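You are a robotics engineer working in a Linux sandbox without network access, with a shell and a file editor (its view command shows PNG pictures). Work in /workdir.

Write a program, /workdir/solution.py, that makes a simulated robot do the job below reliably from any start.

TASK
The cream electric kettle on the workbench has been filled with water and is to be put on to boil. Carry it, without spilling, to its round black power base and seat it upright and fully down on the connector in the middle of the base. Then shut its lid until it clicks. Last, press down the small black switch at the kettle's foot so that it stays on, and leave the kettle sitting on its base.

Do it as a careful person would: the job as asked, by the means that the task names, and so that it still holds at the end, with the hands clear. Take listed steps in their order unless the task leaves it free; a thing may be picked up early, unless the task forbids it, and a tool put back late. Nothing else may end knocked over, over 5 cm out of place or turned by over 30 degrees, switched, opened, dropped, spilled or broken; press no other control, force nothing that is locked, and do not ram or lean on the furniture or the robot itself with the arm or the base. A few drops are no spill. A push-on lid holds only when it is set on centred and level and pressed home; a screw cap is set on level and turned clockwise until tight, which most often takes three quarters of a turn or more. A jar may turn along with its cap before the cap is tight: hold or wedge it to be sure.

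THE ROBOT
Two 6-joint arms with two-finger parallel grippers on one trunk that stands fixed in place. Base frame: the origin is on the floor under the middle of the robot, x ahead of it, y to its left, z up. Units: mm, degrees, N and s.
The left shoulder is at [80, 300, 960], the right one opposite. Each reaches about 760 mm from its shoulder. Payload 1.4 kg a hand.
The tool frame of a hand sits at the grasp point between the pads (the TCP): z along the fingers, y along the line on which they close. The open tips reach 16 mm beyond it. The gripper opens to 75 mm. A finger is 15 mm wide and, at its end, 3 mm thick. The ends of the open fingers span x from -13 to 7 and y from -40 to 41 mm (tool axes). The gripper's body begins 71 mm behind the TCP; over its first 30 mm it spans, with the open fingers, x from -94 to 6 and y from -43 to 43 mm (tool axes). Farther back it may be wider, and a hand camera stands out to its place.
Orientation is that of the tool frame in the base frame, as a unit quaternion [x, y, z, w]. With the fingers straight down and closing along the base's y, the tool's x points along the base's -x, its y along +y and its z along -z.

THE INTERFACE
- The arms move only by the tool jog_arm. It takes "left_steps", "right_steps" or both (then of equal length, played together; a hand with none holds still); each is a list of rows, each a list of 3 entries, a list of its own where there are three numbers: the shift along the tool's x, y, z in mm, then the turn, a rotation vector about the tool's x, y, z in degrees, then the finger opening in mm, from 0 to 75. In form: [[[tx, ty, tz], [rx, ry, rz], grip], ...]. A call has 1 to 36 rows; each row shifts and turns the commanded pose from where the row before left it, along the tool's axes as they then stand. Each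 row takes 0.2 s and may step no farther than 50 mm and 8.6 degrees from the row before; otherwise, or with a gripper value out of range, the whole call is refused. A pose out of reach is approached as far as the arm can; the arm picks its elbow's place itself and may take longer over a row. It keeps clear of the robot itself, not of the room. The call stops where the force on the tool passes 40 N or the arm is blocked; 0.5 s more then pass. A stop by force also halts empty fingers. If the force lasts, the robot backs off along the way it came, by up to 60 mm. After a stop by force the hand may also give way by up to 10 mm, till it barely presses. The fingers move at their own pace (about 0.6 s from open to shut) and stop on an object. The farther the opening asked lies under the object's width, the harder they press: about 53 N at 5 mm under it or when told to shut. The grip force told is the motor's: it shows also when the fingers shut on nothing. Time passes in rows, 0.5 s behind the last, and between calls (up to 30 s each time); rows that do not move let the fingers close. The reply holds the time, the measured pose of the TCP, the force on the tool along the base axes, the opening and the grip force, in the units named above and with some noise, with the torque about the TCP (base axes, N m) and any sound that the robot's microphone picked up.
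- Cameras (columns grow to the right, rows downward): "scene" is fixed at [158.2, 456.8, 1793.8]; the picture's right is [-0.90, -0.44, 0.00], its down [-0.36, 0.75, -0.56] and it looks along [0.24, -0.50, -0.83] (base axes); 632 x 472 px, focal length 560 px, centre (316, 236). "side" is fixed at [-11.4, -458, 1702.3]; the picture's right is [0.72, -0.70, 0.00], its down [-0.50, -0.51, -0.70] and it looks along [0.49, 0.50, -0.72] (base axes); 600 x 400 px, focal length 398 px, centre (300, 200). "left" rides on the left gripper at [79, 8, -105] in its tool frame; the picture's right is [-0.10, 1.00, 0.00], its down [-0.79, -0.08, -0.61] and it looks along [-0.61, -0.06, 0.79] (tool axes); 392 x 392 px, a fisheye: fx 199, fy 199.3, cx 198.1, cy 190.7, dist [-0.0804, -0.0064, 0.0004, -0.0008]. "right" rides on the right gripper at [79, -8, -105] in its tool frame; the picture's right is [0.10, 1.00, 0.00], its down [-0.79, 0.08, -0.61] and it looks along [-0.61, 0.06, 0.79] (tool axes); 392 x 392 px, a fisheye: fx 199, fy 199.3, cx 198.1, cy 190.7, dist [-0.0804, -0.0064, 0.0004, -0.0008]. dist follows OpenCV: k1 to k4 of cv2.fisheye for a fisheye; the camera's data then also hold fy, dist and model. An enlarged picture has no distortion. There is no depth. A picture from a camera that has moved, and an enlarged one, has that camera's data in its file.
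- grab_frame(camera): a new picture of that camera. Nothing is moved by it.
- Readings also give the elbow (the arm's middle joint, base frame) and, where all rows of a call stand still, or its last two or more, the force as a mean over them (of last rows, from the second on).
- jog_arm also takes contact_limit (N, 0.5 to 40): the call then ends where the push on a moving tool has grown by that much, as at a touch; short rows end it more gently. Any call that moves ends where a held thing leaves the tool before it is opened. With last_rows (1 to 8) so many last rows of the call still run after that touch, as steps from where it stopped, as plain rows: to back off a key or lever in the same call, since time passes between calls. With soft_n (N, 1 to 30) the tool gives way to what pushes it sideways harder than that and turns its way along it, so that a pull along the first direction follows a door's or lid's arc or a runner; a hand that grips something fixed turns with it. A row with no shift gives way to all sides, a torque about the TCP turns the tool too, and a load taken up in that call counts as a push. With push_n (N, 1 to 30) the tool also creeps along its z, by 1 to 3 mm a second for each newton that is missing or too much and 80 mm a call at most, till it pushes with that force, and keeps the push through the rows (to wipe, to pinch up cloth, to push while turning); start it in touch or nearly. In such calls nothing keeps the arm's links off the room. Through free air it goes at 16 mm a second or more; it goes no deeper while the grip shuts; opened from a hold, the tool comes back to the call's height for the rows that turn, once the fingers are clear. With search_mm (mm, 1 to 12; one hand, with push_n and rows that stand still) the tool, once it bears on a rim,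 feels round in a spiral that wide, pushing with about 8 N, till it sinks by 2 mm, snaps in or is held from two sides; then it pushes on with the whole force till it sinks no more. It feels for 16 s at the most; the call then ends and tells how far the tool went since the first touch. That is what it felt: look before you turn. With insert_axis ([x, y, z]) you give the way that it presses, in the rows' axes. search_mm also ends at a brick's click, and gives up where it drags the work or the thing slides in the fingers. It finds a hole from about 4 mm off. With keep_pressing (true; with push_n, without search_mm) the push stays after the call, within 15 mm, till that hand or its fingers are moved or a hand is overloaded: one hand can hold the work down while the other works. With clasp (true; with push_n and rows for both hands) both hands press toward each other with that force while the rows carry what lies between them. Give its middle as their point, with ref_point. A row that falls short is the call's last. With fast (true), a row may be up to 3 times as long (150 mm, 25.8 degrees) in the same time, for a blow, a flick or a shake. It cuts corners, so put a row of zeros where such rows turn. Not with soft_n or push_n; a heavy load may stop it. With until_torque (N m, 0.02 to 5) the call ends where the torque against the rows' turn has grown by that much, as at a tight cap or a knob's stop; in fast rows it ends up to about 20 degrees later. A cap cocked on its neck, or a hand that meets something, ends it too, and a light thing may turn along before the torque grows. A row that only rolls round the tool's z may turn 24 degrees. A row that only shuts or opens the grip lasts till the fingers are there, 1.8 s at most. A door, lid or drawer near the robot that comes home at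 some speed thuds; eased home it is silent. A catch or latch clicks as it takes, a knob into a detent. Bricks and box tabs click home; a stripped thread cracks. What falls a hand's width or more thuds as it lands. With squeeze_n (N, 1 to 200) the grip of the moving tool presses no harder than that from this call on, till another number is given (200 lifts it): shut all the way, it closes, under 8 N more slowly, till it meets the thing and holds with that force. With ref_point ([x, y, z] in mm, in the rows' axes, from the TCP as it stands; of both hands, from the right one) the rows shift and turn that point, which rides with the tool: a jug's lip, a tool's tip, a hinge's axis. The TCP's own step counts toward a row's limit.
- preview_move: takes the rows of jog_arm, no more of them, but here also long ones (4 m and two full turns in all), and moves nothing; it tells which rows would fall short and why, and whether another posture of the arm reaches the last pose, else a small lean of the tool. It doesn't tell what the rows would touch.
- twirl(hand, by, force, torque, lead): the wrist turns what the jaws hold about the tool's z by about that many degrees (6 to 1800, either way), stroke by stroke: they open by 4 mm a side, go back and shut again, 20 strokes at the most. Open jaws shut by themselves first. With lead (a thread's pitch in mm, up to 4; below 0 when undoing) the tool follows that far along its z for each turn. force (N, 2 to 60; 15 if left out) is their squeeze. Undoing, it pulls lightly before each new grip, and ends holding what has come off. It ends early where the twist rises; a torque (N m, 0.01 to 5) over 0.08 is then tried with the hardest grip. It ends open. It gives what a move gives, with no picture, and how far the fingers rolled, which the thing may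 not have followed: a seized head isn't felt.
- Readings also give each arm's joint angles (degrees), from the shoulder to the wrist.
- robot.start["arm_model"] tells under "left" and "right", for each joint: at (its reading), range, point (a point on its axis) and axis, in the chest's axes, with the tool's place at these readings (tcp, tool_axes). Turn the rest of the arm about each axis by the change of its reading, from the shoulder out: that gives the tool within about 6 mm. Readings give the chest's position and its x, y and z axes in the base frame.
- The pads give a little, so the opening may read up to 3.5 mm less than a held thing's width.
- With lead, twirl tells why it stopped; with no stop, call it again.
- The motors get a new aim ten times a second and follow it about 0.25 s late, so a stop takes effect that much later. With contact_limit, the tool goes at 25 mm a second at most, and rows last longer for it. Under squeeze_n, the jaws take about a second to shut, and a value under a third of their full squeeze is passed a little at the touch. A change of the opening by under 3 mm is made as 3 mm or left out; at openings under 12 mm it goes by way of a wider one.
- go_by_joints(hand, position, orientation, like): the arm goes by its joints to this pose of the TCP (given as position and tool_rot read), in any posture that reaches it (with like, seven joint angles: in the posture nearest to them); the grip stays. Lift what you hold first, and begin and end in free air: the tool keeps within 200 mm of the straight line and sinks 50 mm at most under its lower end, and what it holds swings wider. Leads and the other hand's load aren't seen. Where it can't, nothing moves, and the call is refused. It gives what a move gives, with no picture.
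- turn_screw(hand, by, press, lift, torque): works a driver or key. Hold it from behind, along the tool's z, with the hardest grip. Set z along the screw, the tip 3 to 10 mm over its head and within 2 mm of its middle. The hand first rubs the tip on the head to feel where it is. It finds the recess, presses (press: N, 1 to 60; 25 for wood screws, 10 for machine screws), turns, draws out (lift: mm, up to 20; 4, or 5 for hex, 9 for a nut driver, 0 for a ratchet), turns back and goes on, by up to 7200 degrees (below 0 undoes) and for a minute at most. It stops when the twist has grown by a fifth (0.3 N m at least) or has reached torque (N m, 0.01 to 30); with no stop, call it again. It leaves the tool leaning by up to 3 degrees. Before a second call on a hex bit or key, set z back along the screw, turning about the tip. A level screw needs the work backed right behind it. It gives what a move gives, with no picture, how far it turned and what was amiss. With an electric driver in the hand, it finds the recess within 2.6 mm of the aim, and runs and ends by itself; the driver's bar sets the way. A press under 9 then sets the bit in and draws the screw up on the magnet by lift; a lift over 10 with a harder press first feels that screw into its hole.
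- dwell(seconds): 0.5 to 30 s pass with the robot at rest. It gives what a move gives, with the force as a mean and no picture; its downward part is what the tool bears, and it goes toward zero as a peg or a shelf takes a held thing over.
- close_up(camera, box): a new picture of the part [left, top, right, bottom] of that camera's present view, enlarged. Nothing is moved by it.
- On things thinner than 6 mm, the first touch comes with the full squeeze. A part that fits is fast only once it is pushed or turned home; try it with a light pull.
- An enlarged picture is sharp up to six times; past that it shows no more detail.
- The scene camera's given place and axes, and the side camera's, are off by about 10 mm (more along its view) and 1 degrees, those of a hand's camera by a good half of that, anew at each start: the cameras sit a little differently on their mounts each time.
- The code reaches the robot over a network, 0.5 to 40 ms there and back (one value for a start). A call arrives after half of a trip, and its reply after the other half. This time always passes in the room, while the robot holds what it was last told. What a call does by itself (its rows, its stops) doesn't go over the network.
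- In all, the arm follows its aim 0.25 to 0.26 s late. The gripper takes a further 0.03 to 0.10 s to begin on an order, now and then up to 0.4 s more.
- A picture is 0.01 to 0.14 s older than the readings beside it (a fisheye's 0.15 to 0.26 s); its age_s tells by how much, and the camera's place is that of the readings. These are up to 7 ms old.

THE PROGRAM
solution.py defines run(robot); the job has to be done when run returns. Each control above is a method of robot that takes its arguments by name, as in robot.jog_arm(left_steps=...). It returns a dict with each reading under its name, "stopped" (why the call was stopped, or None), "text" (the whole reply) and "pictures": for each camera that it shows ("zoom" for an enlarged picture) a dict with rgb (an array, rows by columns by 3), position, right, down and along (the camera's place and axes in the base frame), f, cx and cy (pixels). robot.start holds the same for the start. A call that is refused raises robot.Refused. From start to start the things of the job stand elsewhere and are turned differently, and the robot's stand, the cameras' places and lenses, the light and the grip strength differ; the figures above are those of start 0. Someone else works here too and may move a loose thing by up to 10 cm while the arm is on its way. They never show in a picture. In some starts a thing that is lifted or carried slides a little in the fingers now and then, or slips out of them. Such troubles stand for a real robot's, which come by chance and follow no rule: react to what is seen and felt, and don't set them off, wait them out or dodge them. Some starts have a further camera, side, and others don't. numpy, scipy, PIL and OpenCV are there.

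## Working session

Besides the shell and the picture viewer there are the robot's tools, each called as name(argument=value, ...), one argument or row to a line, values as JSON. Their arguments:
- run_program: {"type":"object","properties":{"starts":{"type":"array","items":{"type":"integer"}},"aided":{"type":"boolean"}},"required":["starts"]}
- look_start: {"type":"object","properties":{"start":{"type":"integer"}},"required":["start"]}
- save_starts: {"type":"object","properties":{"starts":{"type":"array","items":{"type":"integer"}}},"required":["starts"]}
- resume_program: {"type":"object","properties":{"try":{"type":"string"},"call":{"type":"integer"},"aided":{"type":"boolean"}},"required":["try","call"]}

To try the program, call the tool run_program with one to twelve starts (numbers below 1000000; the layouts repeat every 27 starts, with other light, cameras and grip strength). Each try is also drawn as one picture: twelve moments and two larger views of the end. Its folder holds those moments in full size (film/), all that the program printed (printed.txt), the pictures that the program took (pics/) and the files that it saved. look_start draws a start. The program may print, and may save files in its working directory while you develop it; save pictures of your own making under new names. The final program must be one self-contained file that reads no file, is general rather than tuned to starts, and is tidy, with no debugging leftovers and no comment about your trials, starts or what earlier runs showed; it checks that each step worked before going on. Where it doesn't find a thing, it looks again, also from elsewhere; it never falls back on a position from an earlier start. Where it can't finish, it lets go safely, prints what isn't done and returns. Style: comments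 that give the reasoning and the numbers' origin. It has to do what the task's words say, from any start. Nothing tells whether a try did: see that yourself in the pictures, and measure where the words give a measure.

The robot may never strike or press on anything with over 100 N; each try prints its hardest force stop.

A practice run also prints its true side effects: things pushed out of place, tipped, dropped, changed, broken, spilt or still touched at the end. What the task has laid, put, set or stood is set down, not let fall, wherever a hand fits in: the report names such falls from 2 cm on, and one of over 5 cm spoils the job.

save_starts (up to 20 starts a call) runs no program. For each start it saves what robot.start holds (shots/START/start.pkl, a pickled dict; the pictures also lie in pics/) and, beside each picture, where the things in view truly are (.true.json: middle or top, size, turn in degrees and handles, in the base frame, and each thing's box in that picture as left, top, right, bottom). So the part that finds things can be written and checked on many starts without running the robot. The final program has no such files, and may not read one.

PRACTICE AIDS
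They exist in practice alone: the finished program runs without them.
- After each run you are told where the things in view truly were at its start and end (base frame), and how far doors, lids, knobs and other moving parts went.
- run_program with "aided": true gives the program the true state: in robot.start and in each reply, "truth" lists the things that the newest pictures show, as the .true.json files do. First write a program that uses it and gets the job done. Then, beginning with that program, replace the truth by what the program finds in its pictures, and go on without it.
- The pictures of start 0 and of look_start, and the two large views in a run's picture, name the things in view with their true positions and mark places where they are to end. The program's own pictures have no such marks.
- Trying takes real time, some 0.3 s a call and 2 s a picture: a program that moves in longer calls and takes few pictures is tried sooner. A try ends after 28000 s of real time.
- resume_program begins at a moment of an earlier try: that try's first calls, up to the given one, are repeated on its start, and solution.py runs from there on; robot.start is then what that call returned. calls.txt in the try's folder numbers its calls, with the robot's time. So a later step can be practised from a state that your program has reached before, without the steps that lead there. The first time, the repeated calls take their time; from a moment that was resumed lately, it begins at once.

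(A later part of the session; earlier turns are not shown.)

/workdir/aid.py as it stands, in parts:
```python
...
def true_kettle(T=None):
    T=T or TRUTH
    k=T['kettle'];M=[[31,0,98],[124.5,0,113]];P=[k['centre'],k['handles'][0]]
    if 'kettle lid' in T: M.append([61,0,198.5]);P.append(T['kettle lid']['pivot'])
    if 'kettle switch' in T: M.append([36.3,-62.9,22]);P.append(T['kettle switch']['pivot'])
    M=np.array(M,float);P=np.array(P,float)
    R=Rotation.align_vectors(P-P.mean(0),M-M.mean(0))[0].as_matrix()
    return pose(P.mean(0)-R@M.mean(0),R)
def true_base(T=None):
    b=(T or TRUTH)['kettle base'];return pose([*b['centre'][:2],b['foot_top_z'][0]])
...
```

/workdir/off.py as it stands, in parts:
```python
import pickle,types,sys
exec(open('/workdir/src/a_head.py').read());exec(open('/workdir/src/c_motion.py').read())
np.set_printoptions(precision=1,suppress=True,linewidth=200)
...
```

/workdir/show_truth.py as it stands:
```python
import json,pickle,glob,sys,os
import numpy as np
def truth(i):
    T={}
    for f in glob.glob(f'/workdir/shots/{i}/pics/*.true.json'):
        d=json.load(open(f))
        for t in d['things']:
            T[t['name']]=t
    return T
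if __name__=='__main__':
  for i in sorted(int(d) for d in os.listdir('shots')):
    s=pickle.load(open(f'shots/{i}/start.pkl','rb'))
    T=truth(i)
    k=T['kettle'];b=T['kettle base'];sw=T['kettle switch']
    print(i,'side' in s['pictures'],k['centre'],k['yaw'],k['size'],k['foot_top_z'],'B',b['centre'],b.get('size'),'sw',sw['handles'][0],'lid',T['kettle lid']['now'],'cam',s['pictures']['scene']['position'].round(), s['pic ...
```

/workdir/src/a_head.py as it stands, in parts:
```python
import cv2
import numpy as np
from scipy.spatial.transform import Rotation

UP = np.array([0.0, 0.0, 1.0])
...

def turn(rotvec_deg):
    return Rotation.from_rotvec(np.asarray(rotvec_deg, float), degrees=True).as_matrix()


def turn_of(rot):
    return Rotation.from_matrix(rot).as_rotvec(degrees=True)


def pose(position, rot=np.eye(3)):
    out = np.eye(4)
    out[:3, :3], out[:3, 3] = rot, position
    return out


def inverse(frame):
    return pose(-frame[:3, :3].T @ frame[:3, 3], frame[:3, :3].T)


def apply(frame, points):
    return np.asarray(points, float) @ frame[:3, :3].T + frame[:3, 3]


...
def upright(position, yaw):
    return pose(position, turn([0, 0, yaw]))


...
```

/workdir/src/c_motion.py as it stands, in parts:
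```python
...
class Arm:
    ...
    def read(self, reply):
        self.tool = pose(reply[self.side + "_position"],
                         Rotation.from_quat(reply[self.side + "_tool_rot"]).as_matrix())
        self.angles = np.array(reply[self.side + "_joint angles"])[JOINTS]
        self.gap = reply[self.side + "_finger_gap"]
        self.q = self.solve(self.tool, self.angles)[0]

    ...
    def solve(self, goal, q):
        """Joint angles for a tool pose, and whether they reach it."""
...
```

View /workdir/v/a.png

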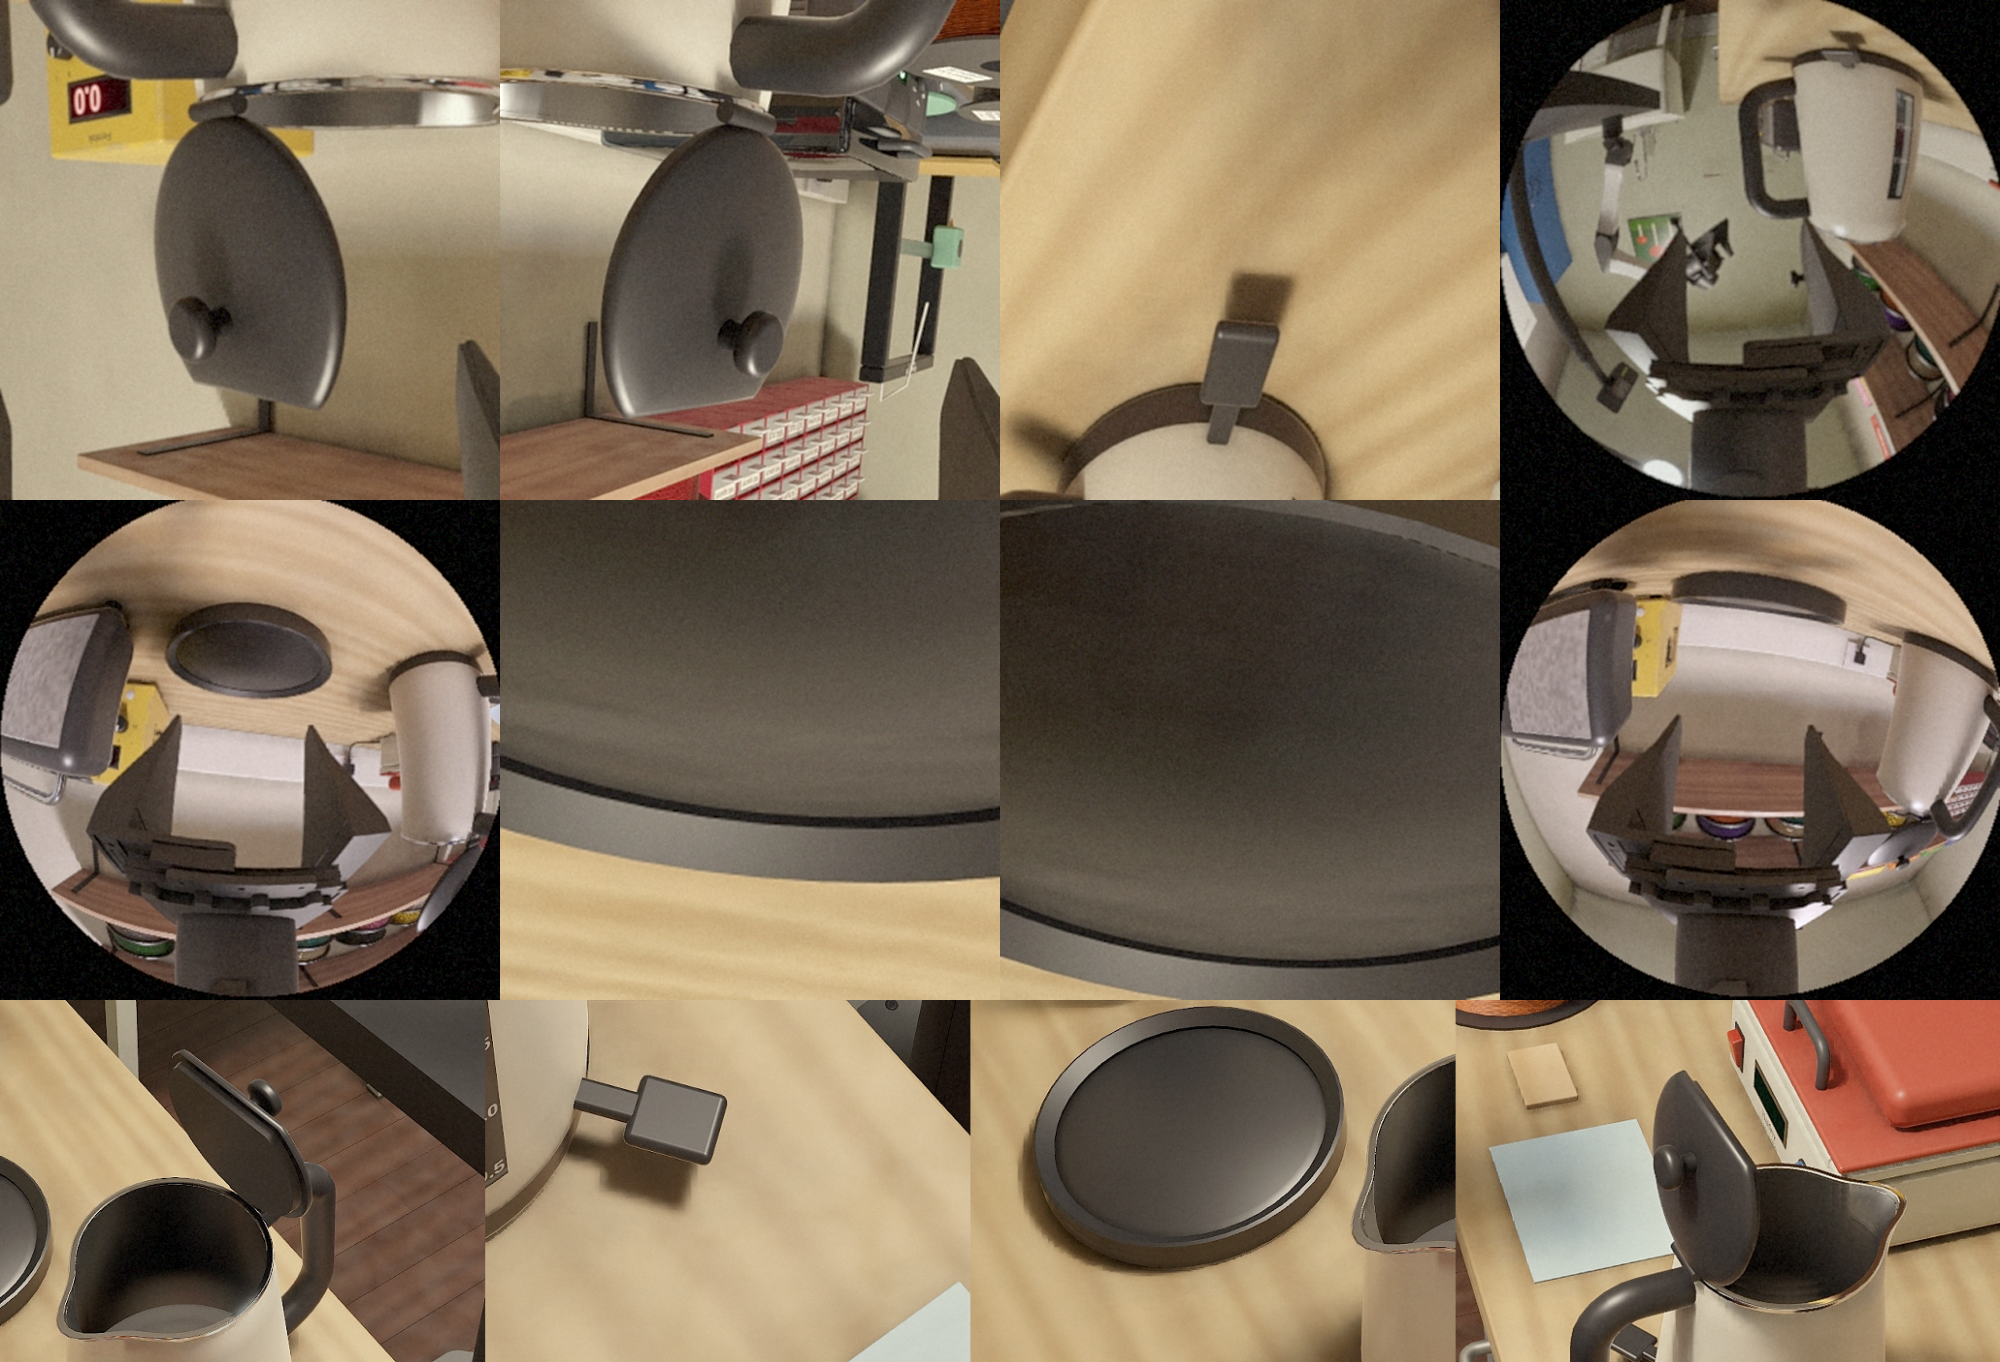

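```bash
cd /workdir && cat > src/b_shapes.py <<'E'


# ---------------------------------------------------------------- shapes
# Measured on enlarged pictures. The kettle's frame lies under its axis, x toward the handle.

WALL = np.array([[0, 12, 40, 100, 160, 195], [78, 78, 76.5, 70, 64, 62.0]])     # height, radius
BAND = 12.0                                      # top of the black band round the foot
RIM = np.array([62.0, 195.0])
HANDLE = np.array([[66, 181], [100, 183], [118, 175], [124, 160], [126.5, 115], [129, 70],
                   [120, 52], [100, 46], [80, 42.0]])        # centre line: x, z
HANDLE_RADIUS = 11.0
GAUGE = np.array([-110, -90, 45, 150.0])         # water gauge: bearings, then heights
HINGE, LID_OPEN = np.array([61, 0, 198.5]), 82.0
LID = np.array([0, 58, -46, 200, 3.0])            # centre x, radius, straight front x, height, edge
SWITCH_BEARING, SWITCH_PIVOT, SWITCH_ON = -60.0, np.array([72.6, 0, 22]), 14.0
PADDLE = np.array([102, 127, 10, 22.5, 3.5])       # from, to, half width, height, edge
DISH = np.array([89.5, 23.0])                     # the base's radius and height
SEAT = 17.0                                       # height of the face that the kettle stands on
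DARK, PLAIN = True, False                         # is the inner side of an edge surely the darker?


def spaced(corners, step):
    """Evenly spaced points along a smooth-enough line of corners, with the line's direction."""
    corners = np.asarray(corners, float)
    run = np.r_[0, np.cumsum(np.linalg.norm(np.diff(corners, axis=0), axis=1))]
    count = max(1, round(run[-1] / step))
    at = (np.arange(count) + 0.5) * run[-1] / count
    ahead, behind = (np.stack([np.interp(at + d, run, c) for c in corners.T], 1) for d in (1, -1))
    return (ahead + behind) / 2, unit(ahead - behind)


def around(bearings, radius, z):
    bearings, radius, z = np.broadcast_arrays(np.radians(bearings), radius, z)
    return np.stack([radius * np.cos(bearings), radius * np.sin(bearings), z], -1)


def on_wall(bearings, z):
    return around(bearings, np.interp(z, *WALL), z)


def hinged(pivot, angle):
    return pose(pivot) @ pose([0, 0, 0], turn([0, angle, 0])) @ pose(-pivot)


def edge(line, eye, outward, dark, radius=0.0):
    """The outline that a line or tube shows to an eye: points, normals across the view, kind."""
    points, along = line
    across = np.cross(along, points - eye)
    far = np.linalg.norm(across, axis=1, keepdims=True)
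    toward = np.cross(along, across / far)
    if outward is not None:
        across = across * np.sign(np.sum(across * outward, 1, keepdims=True) + 1e-9)
    lean = np.minimum(radius / far, 0.9)
    normals = across / far * np.sqrt(1 - lean ** 2) + toward * lean
    return points + radius * normals, normals, np.full(len(points), dark)


def plate(corners, eye, radius, step):
    line = spaced(corners, step)
    return edge(line, eye, line[0] - line[0].mean(0), DARK, radius)


def flanks(profile, heights, eye, dark):
    """Left and right outline of a turned body."""
    radius = np.interp(heights, *profile)
    slope = (np.interp(heights + 2, *profile) - np.interp(heights - 2, *profile)) / 4
    spread = np.arccos(np.clip((radius + slope * (eye[2] - heights)) / np.hypot(*eye[:2]), -1, 1))
    bearings = np.degrees(np.arctan2(eye[1], eye[0]) + np.array([spread, -spread]))
    return (around(bearings, radius, heights).reshape(-1, 3),
            unit(around(bearings, 1, -slope).reshape(-1, 3)), np.full(2 * len(heights), dark))


def behind_body(profile, points, eye, margin):
    steps = np.geomspace(4, 400, 30)[:, None, None]
    ray = points + steps * unit(eye - points)
    z = ray[..., 2]
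    return ((z > -margin) & (z < profile[0][-1] + margin) & (steps[..., 0] < np.linalg.norm(eye - points, axis=1))
            & (np.hypot(ray[..., 0], ray[..., 1]) < np.interp(z, *profile) + margin)).any(0)


def behind_balls(centres, radii, points, eye):
    depth = unit(points - eye) @ (centres - eye).T
    miss = np.sum((centres - eye) ** 2, 1) - depth ** 2
    return ((miss < radii ** 2) & (depth > 0)
            & (depth < np.linalg.norm(points - eye, axis=1)[:, None])).any(1)


class Thing:
    """Something of known shape. Its measures are its size (%) and the angles of moving parts."""

    def __init__(self, frame, measures=(100.0, LID_OPEN, 0.0)):
        self.frame, self.measures = frame, np.array(measures, float)
        self.doubt = np.zeros(9)

    def at(self, frame):
        return type(self)(frame, self.measures)

    def doubted(self, mm=0.0, degrees=0.0, measures=0.0):
        """Sets how far place, turn (base axes) and measures may be off, for the next fit."""
        self.doubt = np.concatenate([np.broadcast_to(part, 3) for part in (mm, degrees, measures)])
        return self

    def local(self, points):
        return apply(inverse(self.frame), points) * 100 / self.measures[0]

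    def world(self, points):
        return apply(self.frame, np.asarray(points) * self.measures[0] / 100)

    def place(self, local_pose):
        return pose(self.world(local_pose[:3, 3]), self.frame[:3, :3] @ local_pose[:3, :3])

    def hides(self, points, eye, margin):
        return np.zeros(len(points), bool)


class Kettle(Thing):
    def lid(self):
        return hinged(HINGE, self.measures[1])

    def switch(self):
        return upright([0, 0, 0], SWITCH_BEARING) @ hinged(SWITCH_PIVOT, self.measures[2])

    def handle(self):
        knots = np.r_[0, np.cumsum(np.linalg.norm(np.diff(HANDLE, axis=0), axis=1))]
        x, z = CubicSpline(knots, HANDLE, bc_type="natural")(np.linspace(0, knots[-1], 60)).T
        return spaced(np.c_[x, 0 * x, z], 8)

    def parts(self, eye):
        """Outlines, each with the number of the measure that moves it and that part's hinge."""
        facing = np.degrees(np.arctan2(eye[1], eye[0])) + np.linspace(-1, 1, 61) * np.degrees(
            np.arccos(min(0.9, WALL[1, 0] / np.hypot(*eye[:2]))))
        band, foot = spaced(on_wall(facing, BAND), 7), spaced(on_wall(facing, 0), 14)
        rim = spaced(around(np.linspace(-135, 135, 55), *RIM), 12)
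        tube, along = self.handle()
        gauge = spaced(on_wall(GAUGE[[0, 0, 0, 1, 1, 1, 0]], np.interp([0, 1, 2, 2, 1, 0, 0], [0, 2], GAUGE[2:])), 12)
        fixed = [flanks(WALL, np.linspace(20, 180, 17), eye, PLAIN), edge(band, eye, UP, DARK),
                 edge(foot, eye, -UP, DARK), edge(rim, eye, rim[0] * [1, 1, 0], eye[2] > RIM[1]),
                 edge((tube, along), eye, None, DARK, HANDLE_RADIUS),
                 edge((tube, -along), eye, None, DARK, HANDLE_RADIUS)]
        if unit(eye - gauge[0].mean(0)) @ around(GAUGE[:2].mean(), 1, 0) > 0.3:
            fixed.append(edge(gauge, eye, gauge[0] - gauge[0].mean(0), DARK))
        lid = around(np.linspace(15, 345, 67), LID[1], LID[3]) + [LID[0], 0, 0]
        lid[:, 0] = np.maximum(lid[:, 0], LID[2])
        near, far, half, z, _ = PADDLE
        paddle = np.array([[near, half, z], [far, half, z], [far, -half, z], [near, -half, z]])
        return [(outline, 0, np.eye(4)) for outline in fixed] + [
            (plate(apply(self.lid(), lid), eye, LID[4], 10), 1, pose(HINGE)),
            (plate(apply(self.switch(), paddle), eye, PADDLE[4], 5), 2, self.switch() @ pose(SWITCH_PIVOT))]

    def hides(self, points, eye, margin):
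        start, end = apply(inverse(self.lid()), points), apply(inverse(self.lid()), eye)
        way = unit(end - start)
        run = (LID[3] - start[:, 2]) / (way[:, 2] + 1e-9)
        x, y, _ = (start + run[:, None] * way).T
        by_lid = (run > 0) & (np.abs(start[:, 2] - LID[3]) > LID[4] + 0.1) & (np.hypot(x, y) < LID[1] + 6)
        return (by_lid | behind_body(WALL, points, eye, margin)
                | behind_balls(self.handle()[0], HANDLE_RADIUS + margin, points, eye))


class Base(Thing):
    def profile(self):
        return np.array([[0, DISH[1]], [DISH[0], DISH[0]]])

    def parts(self, eye):
        toward = np.degrees(np.arctan2(eye[1], eye[0]))
        spread = np.degrees(np.arccos(min(0.9, DISH[0] / np.hypot(*eye[:2]))))
        near = toward + np.linspace(-spread, spread, 61)
        back = spaced(around(toward + np.linspace(spread, 360 - spread, 61), *DISH), 7)
        return [(outline, 0, np.eye(4)) for outline in (
            edge(back, eye, back[0] * [1, 1, 0], DARK), flanks(self.profile(), np.linspace(4, 19, 4), eye, DARK),
            edge(spaced(around(near, *DISH), 12), eye, UP, PLAIN),
            edge(spaced(around(near, DISH[0], 0), 10), eye, -UP, DARK))]

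    def hides(self, points, eye, margin):
        return behind_body(self.profile(), points, eye, margin)
E
cat > src/b_vision.py <<'E'


# ---------------------------------------------------------------- seeing
# A thing is found by laying its outline on the edges in the pictures. Each camera's own place is
# fitted along with it, since none of them is exactly where it is said to be.

FIXED_DOUBT, HAND_DOUBT = (10.0, 1.0), (8.0, 3.0)        # mm and degrees, as the maker gives them
Outline = namedtuple("Outline", "points normals dark part motion")


class View(Thing):
    def __init__(self, picture, doubt, screens=(np.zeros((0, 3)), np.zeros(0)), frame=None):
        axes = np.array([picture[key] for key in ("right", "down", "along")], float).T
        told = pose(picture["position"], Rotation.from_matrix(axes).as_matrix())
        super().__init__(told if frame is None else frame)
        self.doubted(*doubt)
        self.picture, self.screens, self.slopes = picture, screens, {}
        # Logarithms make an edge equally strong in light and shade. Channels: brightness, two hues.
        red, green, blue = np.log(np.asarray(picture["rgb"], np.float32) + 20).transpose(2, 0, 1)
        hues = cv2.GaussianBlur(np.dstack([red - blue, green - (red + blue) / 2]), (0, 0), 1.0)
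        self.tones = np.dstack([cv2.GaussianBlur((red + green + blue) / 3, (0, 0), 0.6), hues])

    def pixels(self, points):
        """Where points fall in the picture, and which of them lie within it."""
        lens = self.picture
        x, y, z = np.moveaxis(apply(inverse(self.frame), points), -1, 0)
        if lens.get("model") == "fisheye":
            off = np.hypot(x, y) + 1e-9
            angle = np.arctan2(off, z)
            gain = angle * np.polyval([*lens["dist"][::-1], 1], angle ** 2) / off
            inside = (angle < 1.4) & (gain * off * lens["f"] < 0.48 * len(self.tones))
        else:
            gain, inside = 1 / np.maximum(z, 1), z > 1
        u = lens["cx"] - 0.5 + lens["f"] * gain * x
        v = lens["cy"] - 0.5 + lens.get("fy", lens["f"]) * gain * y
        rows, columns = self.tones.shape[:2]
        return np.stack([u, v], -1), inside & (u > 2) & (v > 2) & (u < columns - 3) & (v < rows - 3)

    def outline(self, thing, others=()):
        """The part of a thing's outline that this camera should see, in the base frame."""
        eye, found = self.frame[:3, 3], []
        for (points, normals, dark), part, hinge in thing.parts(thing.local(eye)):
            motion = np.zeros((len(points), 3))           # mm along the normal per unit of measure
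            motion[:, part] = np.radians(np.sum(normals * np.cross(hinge[:3, 1], points - hinge[:3, 3]), 1))
            motion[:, 0] = np.sum(normals * points, 1) / 100
            found.append((points, normals, dark, np.full(len(points), part), motion))
        local, normals, *rest = map(np.concatenate, zip(*found))
        points = thing.world(local)
        seen = self.pixels(points)[1] & ~thing.hides(local, thing.local(eye), -0.7)
        seen &= ~behind_balls(*self.screens, apply(inverse(self.frame), points), np.zeros(3))
        for other in others:
            if type(other) is not type(thing):
                seen &= ~other.hides(other.local(points), other.local(eye), 1.0)
        return Outline(*(each[seen] for each in (points, normals @ thing.frame[:3, :3].T, *rest)))

    def agreement(self, outline, moves, blur):
        """For each of many moves (4 x 4) of an outline: how well it lies on edges, up to 1."""
        if blur not in self.slopes:
            soft = cv2.GaussianBlur(self.tones, (0, 0), blur)
            slope = (np.gradient(soft, axis=1) + 1j * np.gradient(soft, axis=0)) * 2.5 * blur
            unsigned = np.sum(slope ** 2, 2)
            self.slopes[blur] = slope[..., 0] / (np.abs(slope[..., 0]) + 0.2), unsigned / (np.abs(unsigned) + 0.01)
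        turned = moves[:, :3, :3].transpose(0, 2, 1)
        points = outline.points @ turned + moves[:, None, :3, 3]
        at, inside = self.pixels(points)
        across = (self.pixels(points + outline.normals @ turned)[0] - at) @ [1, -1j]
        across /= np.abs(across) + 1e-9
        u, v = np.moveaxis(np.where(inside[..., None], at + 0.5, 0).astype(int), -1, 0)
        signed, unsigned = (each[v, u] for each in self.slopes[blur])
        signed = signed * across
        fit = np.where(outline.dark, signed.real - np.abs(signed.imag) / 2, 0.6 * (unsigned * across ** 2).real)
        return np.sum(np.maximum(fit, -0.2) * inside, 1) / (len(outline.dark) + 1e-9)

    def blur_for(self, point, mm):
        at = self.pixels(point + np.array([np.zeros(3), self.frame[:3, 0]]))[0]
        return float(np.clip(np.round(2 * mm * np.linalg.norm(at[1] - at[0])) / 2, 1, 12))

    def edges(self, outline, reach):
        """Along each normal: mm to the likeliest edge, its strength, and the size of a pixel."""
        points, normals = outline.points[:, None], outline.normals[:, None]
        pixel = 1 / np.linalg.norm(self.pixels(points + normals)[0] - self.pixels(points)[0], axis=2)
        share = np.linspace(-1, 1, 41)
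        reach = np.maximum(reach, 2.5 * pixel)
        gap = np.maximum(0.8 * pixel, reach / 20)
        inner, outer = (cv2.remap(self.tones, self.pixels(points + (reach * share + side)[..., None] * normals)[0]
                                  .astype(np.float32), None, cv2.INTER_CUBIC, borderMode=cv2.BORDER_REPLICATE)
                        for side in (-gap, gap))
        step = np.where(outline.dark[:, None], (outer - inner)[..., 0], np.linalg.norm(outer - inner, axis=2))
        peaks = (step[:, 1:-1] >= np.maximum(step[:, :-2], step[:, 2:])) * np.maximum(step[:, 1:-1] - 0.025, 0)
        strength = peaks / (peaks + 0.05)
        best = np.argmax(strength * np.exp(-1.2 * share[1:-1] ** 2), 1)
        return reach[:, 0] * share[1 + best], strength[np.arange(len(best)), best], pixel[:, 0]

    def support(self, thing, others=(), part=None):
        """The share of the visible outline that has an edge under it, and the number of its points."""
        outline = self.outline(thing, others)
        chosen = np.full(len(outline.part), True) if part is None else outline.part == part
        if not chosen.any():
            return 0.0, 0
        offset, strength, pixel = self.edges(outline, 4.0)
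        return float(np.mean(((np.abs(offset) < 1.2 + pixel / 2) & (strength > 0.25))[chosen])), int(chosen.sum())


def adjust(pairs, reaches, others=(), expected=None):
    """Least squares on things and cameras, so that outlines meet edges sought ever more narrowly.

    pairs lists which view shows which thing. Each is held to where it is expected by its doubt.
    """
    bodies = list(dict.fromkeys(body for pair in pairs for body in pair))
    expected = {body: body.frame for body in bodies} | (expected or {})
    measures = {body: body.measures.copy() for body in bodies}
    hold = 1 / (np.concatenate([body.doubt for body in bodies]) + 1e-3) ** 2
    for reach in reaches:
        rows, offsets, weights, scales = [np.zeros((0, len(hold)))], [[]], [[]], [[]]
        for view, thing in pairs:
            outline = view.outline(thing, others)
            if not len(outline.points):
                continue
            offset, strength, pixel = view.edges(outline, reach)
            row = np.zeros((len(offset), len(bodies), 9))
            for body, sign in ((thing, 1), (view, -1)):
                lever = np.radians(np.cross(outline.points - body.frame[:3, 3], outline.normals))
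                row[:, bodies.index(body), :6] = sign * np.c_[outline.normals, lever]
            row[:, bodies.index(thing), 6:] = outline.motion
            rows.append(row.reshape(len(offset), -1))
            offsets.append(offset)
            weights.append(strength / (1 + pixel ** 2 + (reach / 3) ** 2))
            scales.append(np.maximum(reach / 4, pixel / 2))
        rows, offsets, weights, scales = map(np.concatenate, (rows, offsets, weights, scales))
        strayed = np.concatenate([np.r_[body.frame[:3, 3] - expected[body][:3, 3],
                                        turn_of(body.frame[:3, :3] @ expected[body][:3, :3].T),
                                        body.measures - measures[body]] for body in bodies])
        step = np.zeros(len(hold))
        for slack in (3, 2, 1, 1):
            weighted = rows.T * (weights / (1 + ((offsets - rows @ step) / (slack * scales)) ** 2) ** 2)
            step = np.linalg.solve(weighted @ rows + np.diag(hold), weighted @ offsets - hold * strayed)
        for body, change in zip(bodies, step.reshape(-1, 9)):
            body.frame = pose(body.frame[:3, 3] + change[:3], turn(change[3:6]) @ body.frame[:3, :3])
            body.measures = body.measures + change[6:]


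def moves_about(centre, shifts, turns):
    moves = np.tile(np.eye(4), (len(shifts), 1, 1))
    moves[:, :3, :3] = turn(turns)
    moves[:, :3, 3] = centre + shifts - moves[:, :3, :3] @ centre
    return moves


def lock(view, thing, others=()):
    """Seeks a thing near its expected place in one picture. Gives it as seen, and its support."""
    eye, outline = view.frame[:3, 3], view.outline(thing, others)
    if len(outline.points) < 20:
        return thing, 0.0
    middle = outline.points.mean(0)
    # Across the view the camera's doubt adds to the thing's; try all shifts up to 2.2 times that.
    span = 2.2 * np.linalg.norm([thing.doubt[:3].max(), view.doubt[0],
                                 np.radians(view.doubt[3]) * np.linalg.norm(middle - eye)])
    first = unit(np.cross(middle - eye, view.frame[:3, 0]))
    grid = np.mgrid[-span:span:4.0, -span:span:4.0].reshape(2, -1).T
    grid = grid[np.hypot(*grid.T) < span]
    turns = np.degrees(grid @ [first, np.cross(unit(middle - eye), first)] / np.linalg.norm(middle - eye))
    moves = moves_about(eye, 0 * turns, turns)
    score = view.agreement(outline, moves, view.blur_for(middle, 2.5)) - 0.05 * np.sum(grid ** 2, 1) / span ** 2
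    results, told = [], view.frame
    for _ in range(3):
        best = np.argmax(score)
        score[np.hypot(*(grid - grid[best]).T) < 12] = -9
        seen = thing.at(thing.frame)
        seen.doubt, view.frame = thing.doubt, inverse(moves[best]) @ told
        adjust([(view, seen)], (14, 12, 9, 6, 4, 3), others, {view: told})
        results.append((view.support(seen, others)[0], seen.at(told @ inverse(view.frame) @ seen.frame)))
        view.frame = told
        if results[-1][0] > 0.8:
            break
    support, seen = max(results, key=lambda result: result[0])
    return seen, support
E
python3 - <<'E'
s=open('/workdir/src/a_head.py').read()
s=s.replace("import cv2\nimport numpy as np\n","from collections import namedtuple\n\nimport cv2\nimport numpy as np\nfrom scipy.interpolate import CubicSpline\n")
s=s.replace("def turn(rotvec_deg):","def unit(vectors):\n    return vectors / (np.linalg.norm(vectors, axis=-1, keepdims=True) + 1e-12)\n\n\ndef turn(rotvec_deg):")
open('/workdir/src/a_head.py','w').write(s)
E
cat > vis.py <<'E'
import pickle,sys,time,glob
for f in ('a_head','b_shapes','b_vision'): exec(open(f'/workdir/src/{f}.py').read())
exec(open('/workdir/aid.py').read())
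def draw(view,things,H=700,crop=True,others=()):
    im=(255*(view.picture['rgb'][:,:,::-1]/255.)**0.7).astype(np.uint8)
    outs=[view.outline(t,others or things) for t in things];outs=[o for o in outs if len(o.points)]
    x0,y0,x1,y1=0,0,im.shape[1],im.shape[0]
    if crop and outs:
        P=np.concatenate([view.pixels(o.points)[0] for o in outs]);c=(P.min(0)+P.max(0))/2;h=(P.max(0)-P.min(0)).max()*0.6+5
        x0,y0=c-h;x1,y1=c+h
    s=H/(y1-y0);im=cv2.warpAffine(im,np.array([[s,0,-s*x0],[0,s,-s*y0]]),(int((x1-x0)*s+.5),H),flags=cv2.INTER_CUBIC)
    for o in outs:
        off,st,px=view.edges(o,4.0);ok=(np.abs(off)<1.2+px/2)&(st>0.25)
        for p,g in zip((view.pixels(o.points)[0]-[x0,y0])*s,ok): cv2.circle(im,(int(p[0]*16),int(p[1]*16)),int(16*max(1.2,H/400)),(0,255,0) if g else (0,0,255),-1,cv2.LINE_AA,4)
    return im
def sheet(ims,cols,out='v/a.png'):
    h=max(i.shape[0] for i in ims);w=max(i.shape[1] for i in ims);S=np.zeros((h*((len(ims)+cols-1)//cols),w*cols,3),np.uint8)
    for n,i in enumerate(ims): S[n//cols*h:n//cols*h+i.shape[0],n%cols*w:n%cols*w+i.shape[1]]=i
    cv2.imwrite(out,S)
def load(f,key):
    d=pickle.load(open(f,'rb'));p=d['pics'][key]
    return View(p,FIXED_DOUBT if p['position'][2]>1450 else HAND_DOUBT),d['truth']
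E
cat > t1.py <<'E'
exec(open('vis.py').read())
r='runs/013_start13/snap_';ims=[]
for f,k in ((r+'s_scene.pkl','k'),(r+'s_side.pkl','k'),(r+'lo_left.pkl','full'),(r+'lo_right.pkl','full'),(r+'hi_left.pkl','full'),('runs/010_start9/snap_pre.pkl','left')):
    v,T=load(f,k);t=time.time();K=Kettle(true_kettle(T)).doubted(3,1);s,q=lock(v,K);print(f,k,q,s.frame[:3,3]-K.frame[:3,3],time.time()-t);ims.append(draw(v,[s],660))
sheet(ims,3)
E
python3 t1.py
```

```text
runs/013_start13/snap_s_scene.pkl k 0.75 [ -9.5 -38.5 -12.3] 0.13557863235473633
runs/013_start13/snap_s_side.pkl k 0.8648648648648649 [  1.    8.8 -10.5] 0.047028303146362305
runs/013_start13/snap_lo_left.pkl full 0.5934579439252337 [  8.9 -11.1  14.8] 0.10908770561218262
runs/013_start13/snap_lo_right.pkl full 0.6894409937888198 [8.4 8.8 4.1] 0.09726524353027344
runs/013_start13/snap_hi_left.pkl full 0.6834862385321101 [ 19.4 -15.5   4.9] 0.11805200576782227
runs/010_start9/snap_pre.pkl left 0.655367231638418 [ 7.4  8.3 -9.8] 0.1053011417388916
```

View /workdir/v/a.png

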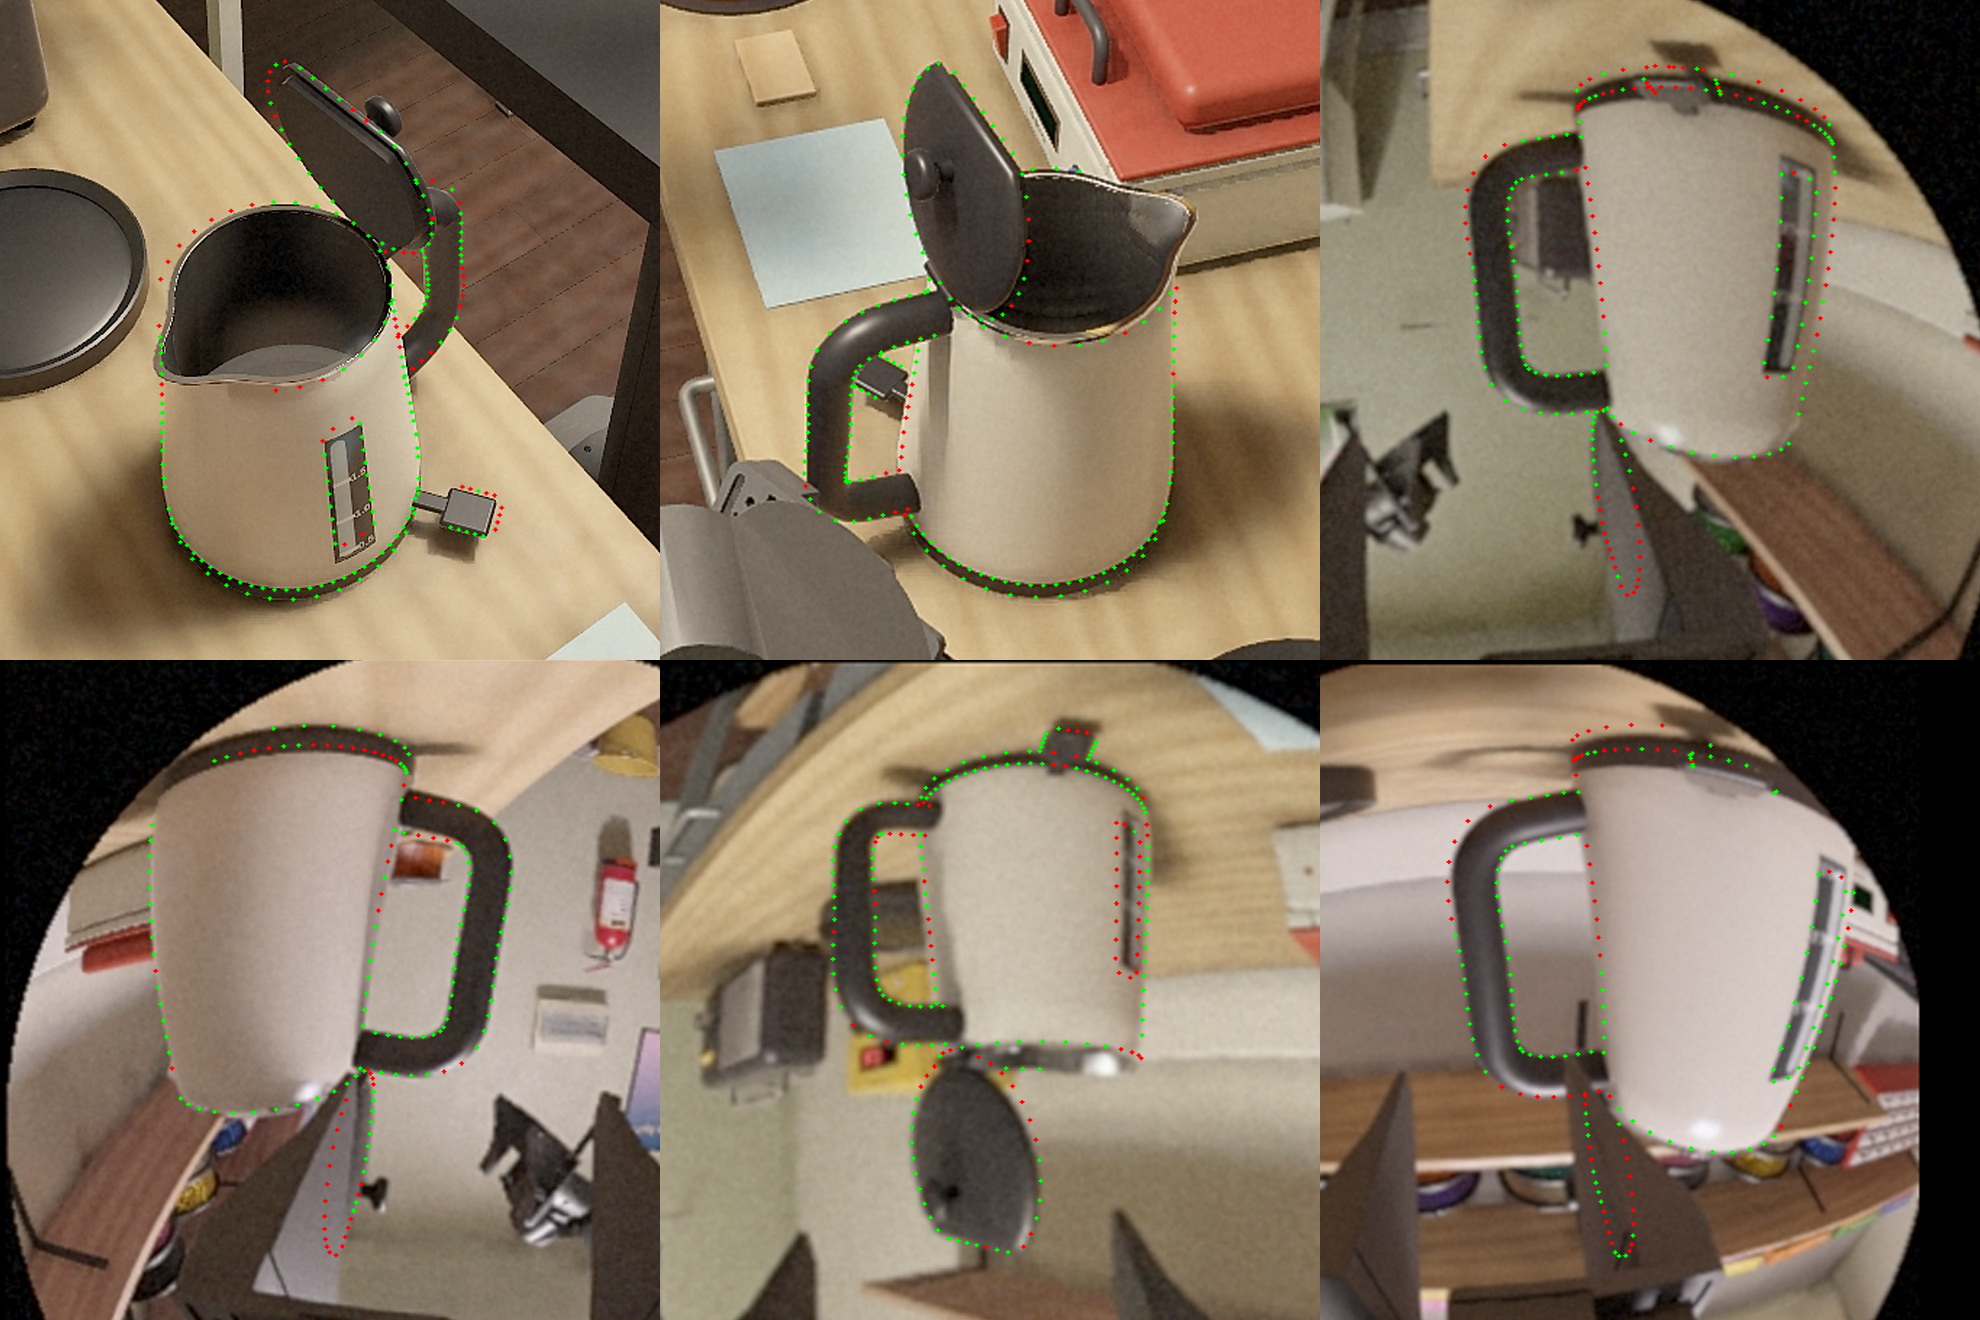

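```bash
cd /workdir && python3 - <<'E'
s=open('src/b_vision.py').read()
s=s.replace('''        # Logarithms make an edge equally strong in light and shade. Channels: brightness, two hues.
        red, green, blue = np.log(np.asarray(picture["rgb"], np.float32) + 20).transpose(2, 0, 1)
''','''        # Channels: brightness and two hues. Steps count against brightness, so alike in shade.
        red, green, blue = (np.asarray(picture["rgb"], np.float32) + 20).transpose(2, 0, 1)
''')
s=s.replace("* 2.5 * blur\n","* 2.5 * blur / soft[..., :1]\n")
s=s.replace('''        peaks = (step[:, 1:-1] >= np.maximum(step[:, :-2], step[:, 2:])) * np.maximum(step[:, 1:-1] - 0.025, 0)
''','''        contrast = np.maximum(2 * step / (outer + inner)[..., 0] - 0.025, 0)       # less the grain
        peaks = contrast[:, 1:-1] * (step[:, 1:-1] >= np.maximum(step[:, :-2], step[:, 2:]))
''')
open('src/b_vision.py','w').write(s)
E
cat > t2.py <<'E'
exec(open('vis.py').read())
acc={};info=set()
for i in range(40):
    s=pickle.load(open(f'shots/{i}/start.pkl','rb'))
    for side in ('left','right'):
        v=View(s['pictures'][side],HAND_DOUBT);tool=pose(s[side+'_position'],Rotation.from_quat(s[side+'_tool_rot']).as_matrix())
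        m=inverse(tool)@v.frame;p=v.picture;info.add((side,*m[:3,3].round(0),p['f'],p['cx'],p['cy'],p['rgb'].shape,p.get('model')))
        Y,Z=np.meshgrid(np.arange(-80,80,.2),np.arange(30,-80,-.2))
        uv=v.pixels(apply(tool,np.stack([0*Y+7,Y,Z],-1)))[0].astype(np.float32)
        acc.setdefault(side,[]).append(cv2.remap(p['rgb'][:,:,::-1],uv,None,cv2.INTER_LINEAR))
print(len(info));print(sorted(info)[:6])
ims=[]
for side in acc:
    im=np.median(acc[side],0);im=(255*(im/255.)**0.6).astype(np.uint8)
    for y in range(-80,80,10):
        for z in range(30,-80,-10): cv2.circle(im,((y+80)*5,(30-z)*5),3 if y==0 or z==0 else 1,(0,255,0),-1)
    ims.append(im)
sheet(ims,2)
E
python3 t2.py
```

```text
9
[('left', np.float64(81.0), np.float64(6.0), np.float64(-106.0), 199.0, 198.1, 190.7, (392, 392, 3), 'fisheye'), ('left', np.float64(81.0), np.float64(7.0), np.float64(-106.0), 199.0, 198.1, 190.7, (392, 392, 3), 'fisheye'), ('left', np.float64(82.0), np.float64(7.0), np.float64(-106.0), 199.0, 198.1, 190.7, (392, 392, 3), 'fisheye'), ('left', np.float64(82.0), np.float64(7.0), np.float64(-105.0), 199.0, 198.1, 190.7, (392, 392, 3), 'fisheye'), ('left', np.float64(83.0), np.float64(7.0), np.float64(-105.0), 199.0, 198.1, 190.7, (392, 392, 3), 'fisheye'), ('right', np.float64(77.0), np.float64(-7.0), np.float64(-99.0), 199.0, 198.1, 190.7, (392, 392, 3), 'fisheye')]
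```

View /workdir/v/a.png

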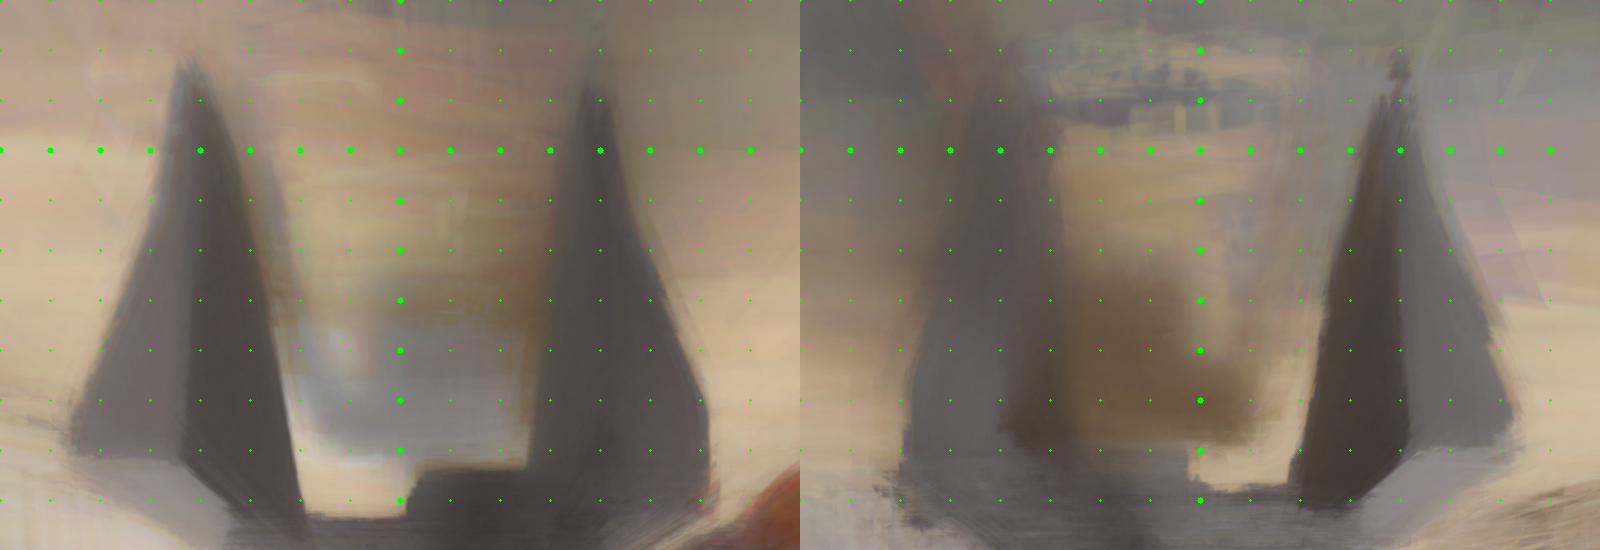

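```bash
cd /workdir && python3 - <<'E'
s=open('src/b_shapes.py').read()
s=s.replace('''DARK, PLAIN =''','''FINGER = np.array([[16, 5, -10, -25, -45], [2, 5, 8, 14, 23], [0, -12, -22, -32, -45.0]])  # z, thickness, far x
DARK, PLAIN =''')
s=s.replace('''    return ((miss < radii ** 2) & (depth > 0)
''','''    return ((miss < radii ** 2) & (depth > radii)
''')
s+='''

class Fingers(Thing):
    """The wide open fingers in the tool frame, as their own camera sees them."""

    def parts(self, eye):
        z, thickness, far = FINGER
        outlines = []
        for side in (-1, 1):
            outer, inner = np.c_[7 + 0 * z, side * (37.5 + thickness), z], np.c_[far, side * 37.5 + 0 * z, z]
            line = spaced(np.r_[outer[::-1], inner], 3)
            outlines.append((edge(line, eye, line[0] - [0, side * 40, -30], DARK), 0, np.eye(4)))
        return outlines


def hand_balls(gap):
    """Balls (x, y, z, radius) that roughly fill a gripper, in its tool frame."""
    balls = np.array([[1, 2, 8, 9], [-3, 3, -8, 12], [-8, 6, -27, 17], [-15, 10, -50, 25], [-35, 0, -80, 40.0]])
    balls[:, 1] += gap / 2
    return np.r_[balls, balls * [1, -1, 1, 1], [[-35, 0, -85, 45], [-44, 0, -130, 38], [80, 0, -110, 22]]]
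'''
open('src/b_shapes.py','w').write(s)
E
cat >> vis.py <<'E'
def mount(side):
    s=1 if side=='left' else -1
    A=np.array([[-0.10*s,1,0],[-0.79,-0.08*s,-0.61],[-0.61,-0.06*s,0.79]]).T
    return pose([79,8*s,-105],Rotation.from_matrix(A).as_matrix())
def own(v,side,gap=75):
    b=hand_balls(gap);v.screens=(apply(inverse(mount(side)),b[:,:3]),b[:,3]+3);return v
E
cat > shapefit.py <<'E'
exec(open('vis.py').read())
from show_truth import truth
from scipy.spatial import cKDTree
def get(p): 
    g=globals()[p[0]];return g if p[1] is None else g[p[1]]
def put(p,x):
    if p[1] is None: globals()[p[0]]=x
    else: globals()[p[0]][p[1]]=x
def shapefit(items,params,rounds=(5,5,4,4,3,3,2,2)):
    x0=np.array([get(p) for p in params],float);sig=np.array([p[2] for p in params])
    for reach in rounds:
        H=np.diag(1/sig**2);g=-(np.array([get(p) for p in params])-x0)/sig**2;sup=[]
        for v,t,told in items:
            t.doubted(0,0);adjust([(v,t)],(reach+2,reach,reach),expected={v:told})
            o=v.outline(t);off,st,px=v.edges(o,reach);Q=o.points+off[:,None]*o.normals;sup.append(v.support(t)[0])
            w=st/(0.3+px**2)/(1+(off/np.maximum(reach/2.5,px/2))**2)**2
            J=[]
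            for p in params:
                x=get(p);put(p,x+0.3)
                parts=t.parts(t.local(v.frame[:3,3]));put(p,x)
                P=t.world(np.concatenate([a[0][0] for a in parts]));N=np.concatenate([a[0][1] for a in parts])@t.frame[:3,:3].T
                i=cKDTree(np.c_[P,10*N]).query(np.c_[o.points,10*o.normals])[1]
                J.append(np.clip(np.sum((P[i]-o.points)*unit(o.normals+N[i]),1)/0.3,-2,2))
            J=np.array(J).T;C=np.c_[o.normals,np.radians(np.cross(o.points-v.frame[:3,3],o.normals))]*-1
            h=1/v.doubt[:6]**2;stray=np.r_[v.frame[:3,3]-told[:3,3],turn_of(v.frame[:3,:3]@told[:3,:3].T)]
            A=np.linalg.inv((C.T*w)@C+np.diag(h));B=(J.T*w)@C
            H+=(J.T*w)@J-B@A@B.T;g+=(J.T*w)@off-B@A@((C.T*w)@off-h*stray)
        d=np.linalg.solve(H,g)
        for p,dd in zip(params,d): put(p,get(p)+dd)
        print(reach,np.mean(sup).round(3),np.abs(d).max().round(2),flush=True)
    for n in dict.fromkeys(p[0] for p in params): print(n,'=',np.round(globals()[n],1).tolist())
def prep(v,t,items,least=0.55):
    t.doubted(1,0.5);s,q=lock(v,t);told=v.frame
    if q>least: v.frame=t.frame@inverse(s.frame)@told;items.append((v,t,told))
    return q
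if __name__=='__main__':
  what=sys.argv[1];items=[]
  if what in 'kb':
    mk=(lambda T:Kettle(true_kettle(T))) if what=='k' else (lambda T:Base(true_base(T)))
    for i in range(0,40):
        s=pickle.load(open(f'shots/{i}/start.pkl','rb'));T=truth(i)
        if 'centre' not in T['kettle base']: continue
        for c in ('scene','side'): prep(View(s['pictures'][c],FIXED_DOUBT),mk(T),items,0.75)
    print(len(items))
    for f in glob.glob('runs/01[03]*/snap*.pkl'):
        for k in pickle.load(open(f,'rb'))['pics']:
            if '_in' in f or (what=='k' and k in 'bc'): continue
            v,T=load(f,k)
            if v.doubt[3]>2: own(v,'left' if 'left' in f+k else 'right',52 if 'pre' in f else 75)
            prep(v,mk(T),items,0.55 if what=='k' else 0.7)
    print(len(items))
    if what=='k': P=[('WALL',(1,i),3 if i!=1 else 1) for i in range(6)]+[('BAND',None,3),('RIM',0,2),('RIM',1,.5),('HANDLE_RADIUS',None,2)]+[('HANDLE',(i,j),.7) for i in range(9) for j in (0,1)]+[('GAUGE',i,5) for i in range(4)]+[('LID',i,2) for i in range(5)]+[('PADDLE',i,2) for i in range(1,5)]
    else: P=[('DISH',0,.05),('DISH',1,2)]
  else:
    for i in range(40):
        s=pickle.load(open(f'shots/{i}/start.pkl','rb'))
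        for side in ('left','right'):
            v=View(s['pictures'][side],(5,.6));prep(v,Fingers(pose(s[side+'_position'],Rotation.from_quat(s[side+'_tool_rot']).as_matrix())),items,.4)
    print(len(items));P=[('FINGER',(j,i),3) for i in range(5) for j in (1,2)]+[('FINGER',(0,0),2)]
  shapefit(items,P)
  E=np.array([(inverse(told)@v.frame)[:3,3] for v,t,told in items if v.doubt[3]<2]);print('camera offsets',E.mean(0),E.std(0))
  pick=items[-12:] if what!='f' else items[:12]
  sheet([draw(v,[t],480) for v,t,_ in pick],4)
E
time python3 shapefit.py k
```

```text
47
86
5 0.779 1.49
5 0.836 1.43
4 0.866 1.12
4 0.879 0.76
3 0.888 0.52
3 0.889 0.35
2 0.889 0.47
2 0.889 0.27
WALL = [[0.0, 12.0, 40.0, 100.0, 160.0, 195.0], [76.8, 79.0, 77.7, 70.8, 64.1, 59.3]]
BAND = 17.2
RIM = [59.6, 196.1]
HANDLE_RADIUS = 11.0
HANDLE = [[66.2, 179.8], [99.7, 181.5], [116.2, 173.4], [121.7, 159.5], [124.6, 114.7], [126.5, 70.5], [119.2, 53.2], [100.6, 44.0], [80.4, 40.2]]
GAUGE = [-111.8, -91.9, 43.9, 145.7]
LID = [-2.2, 54.5, -42.9, 198.0, 3.9]
PADDLE = [102.0, 124.3, 10.6, 23.0, 2.4]
camera offsets [-0.4 -1.2 -3.5] [4.4 3.2 8. ]
real	1m8.049s
user	1m7.322s
sys	0m0.814s
```

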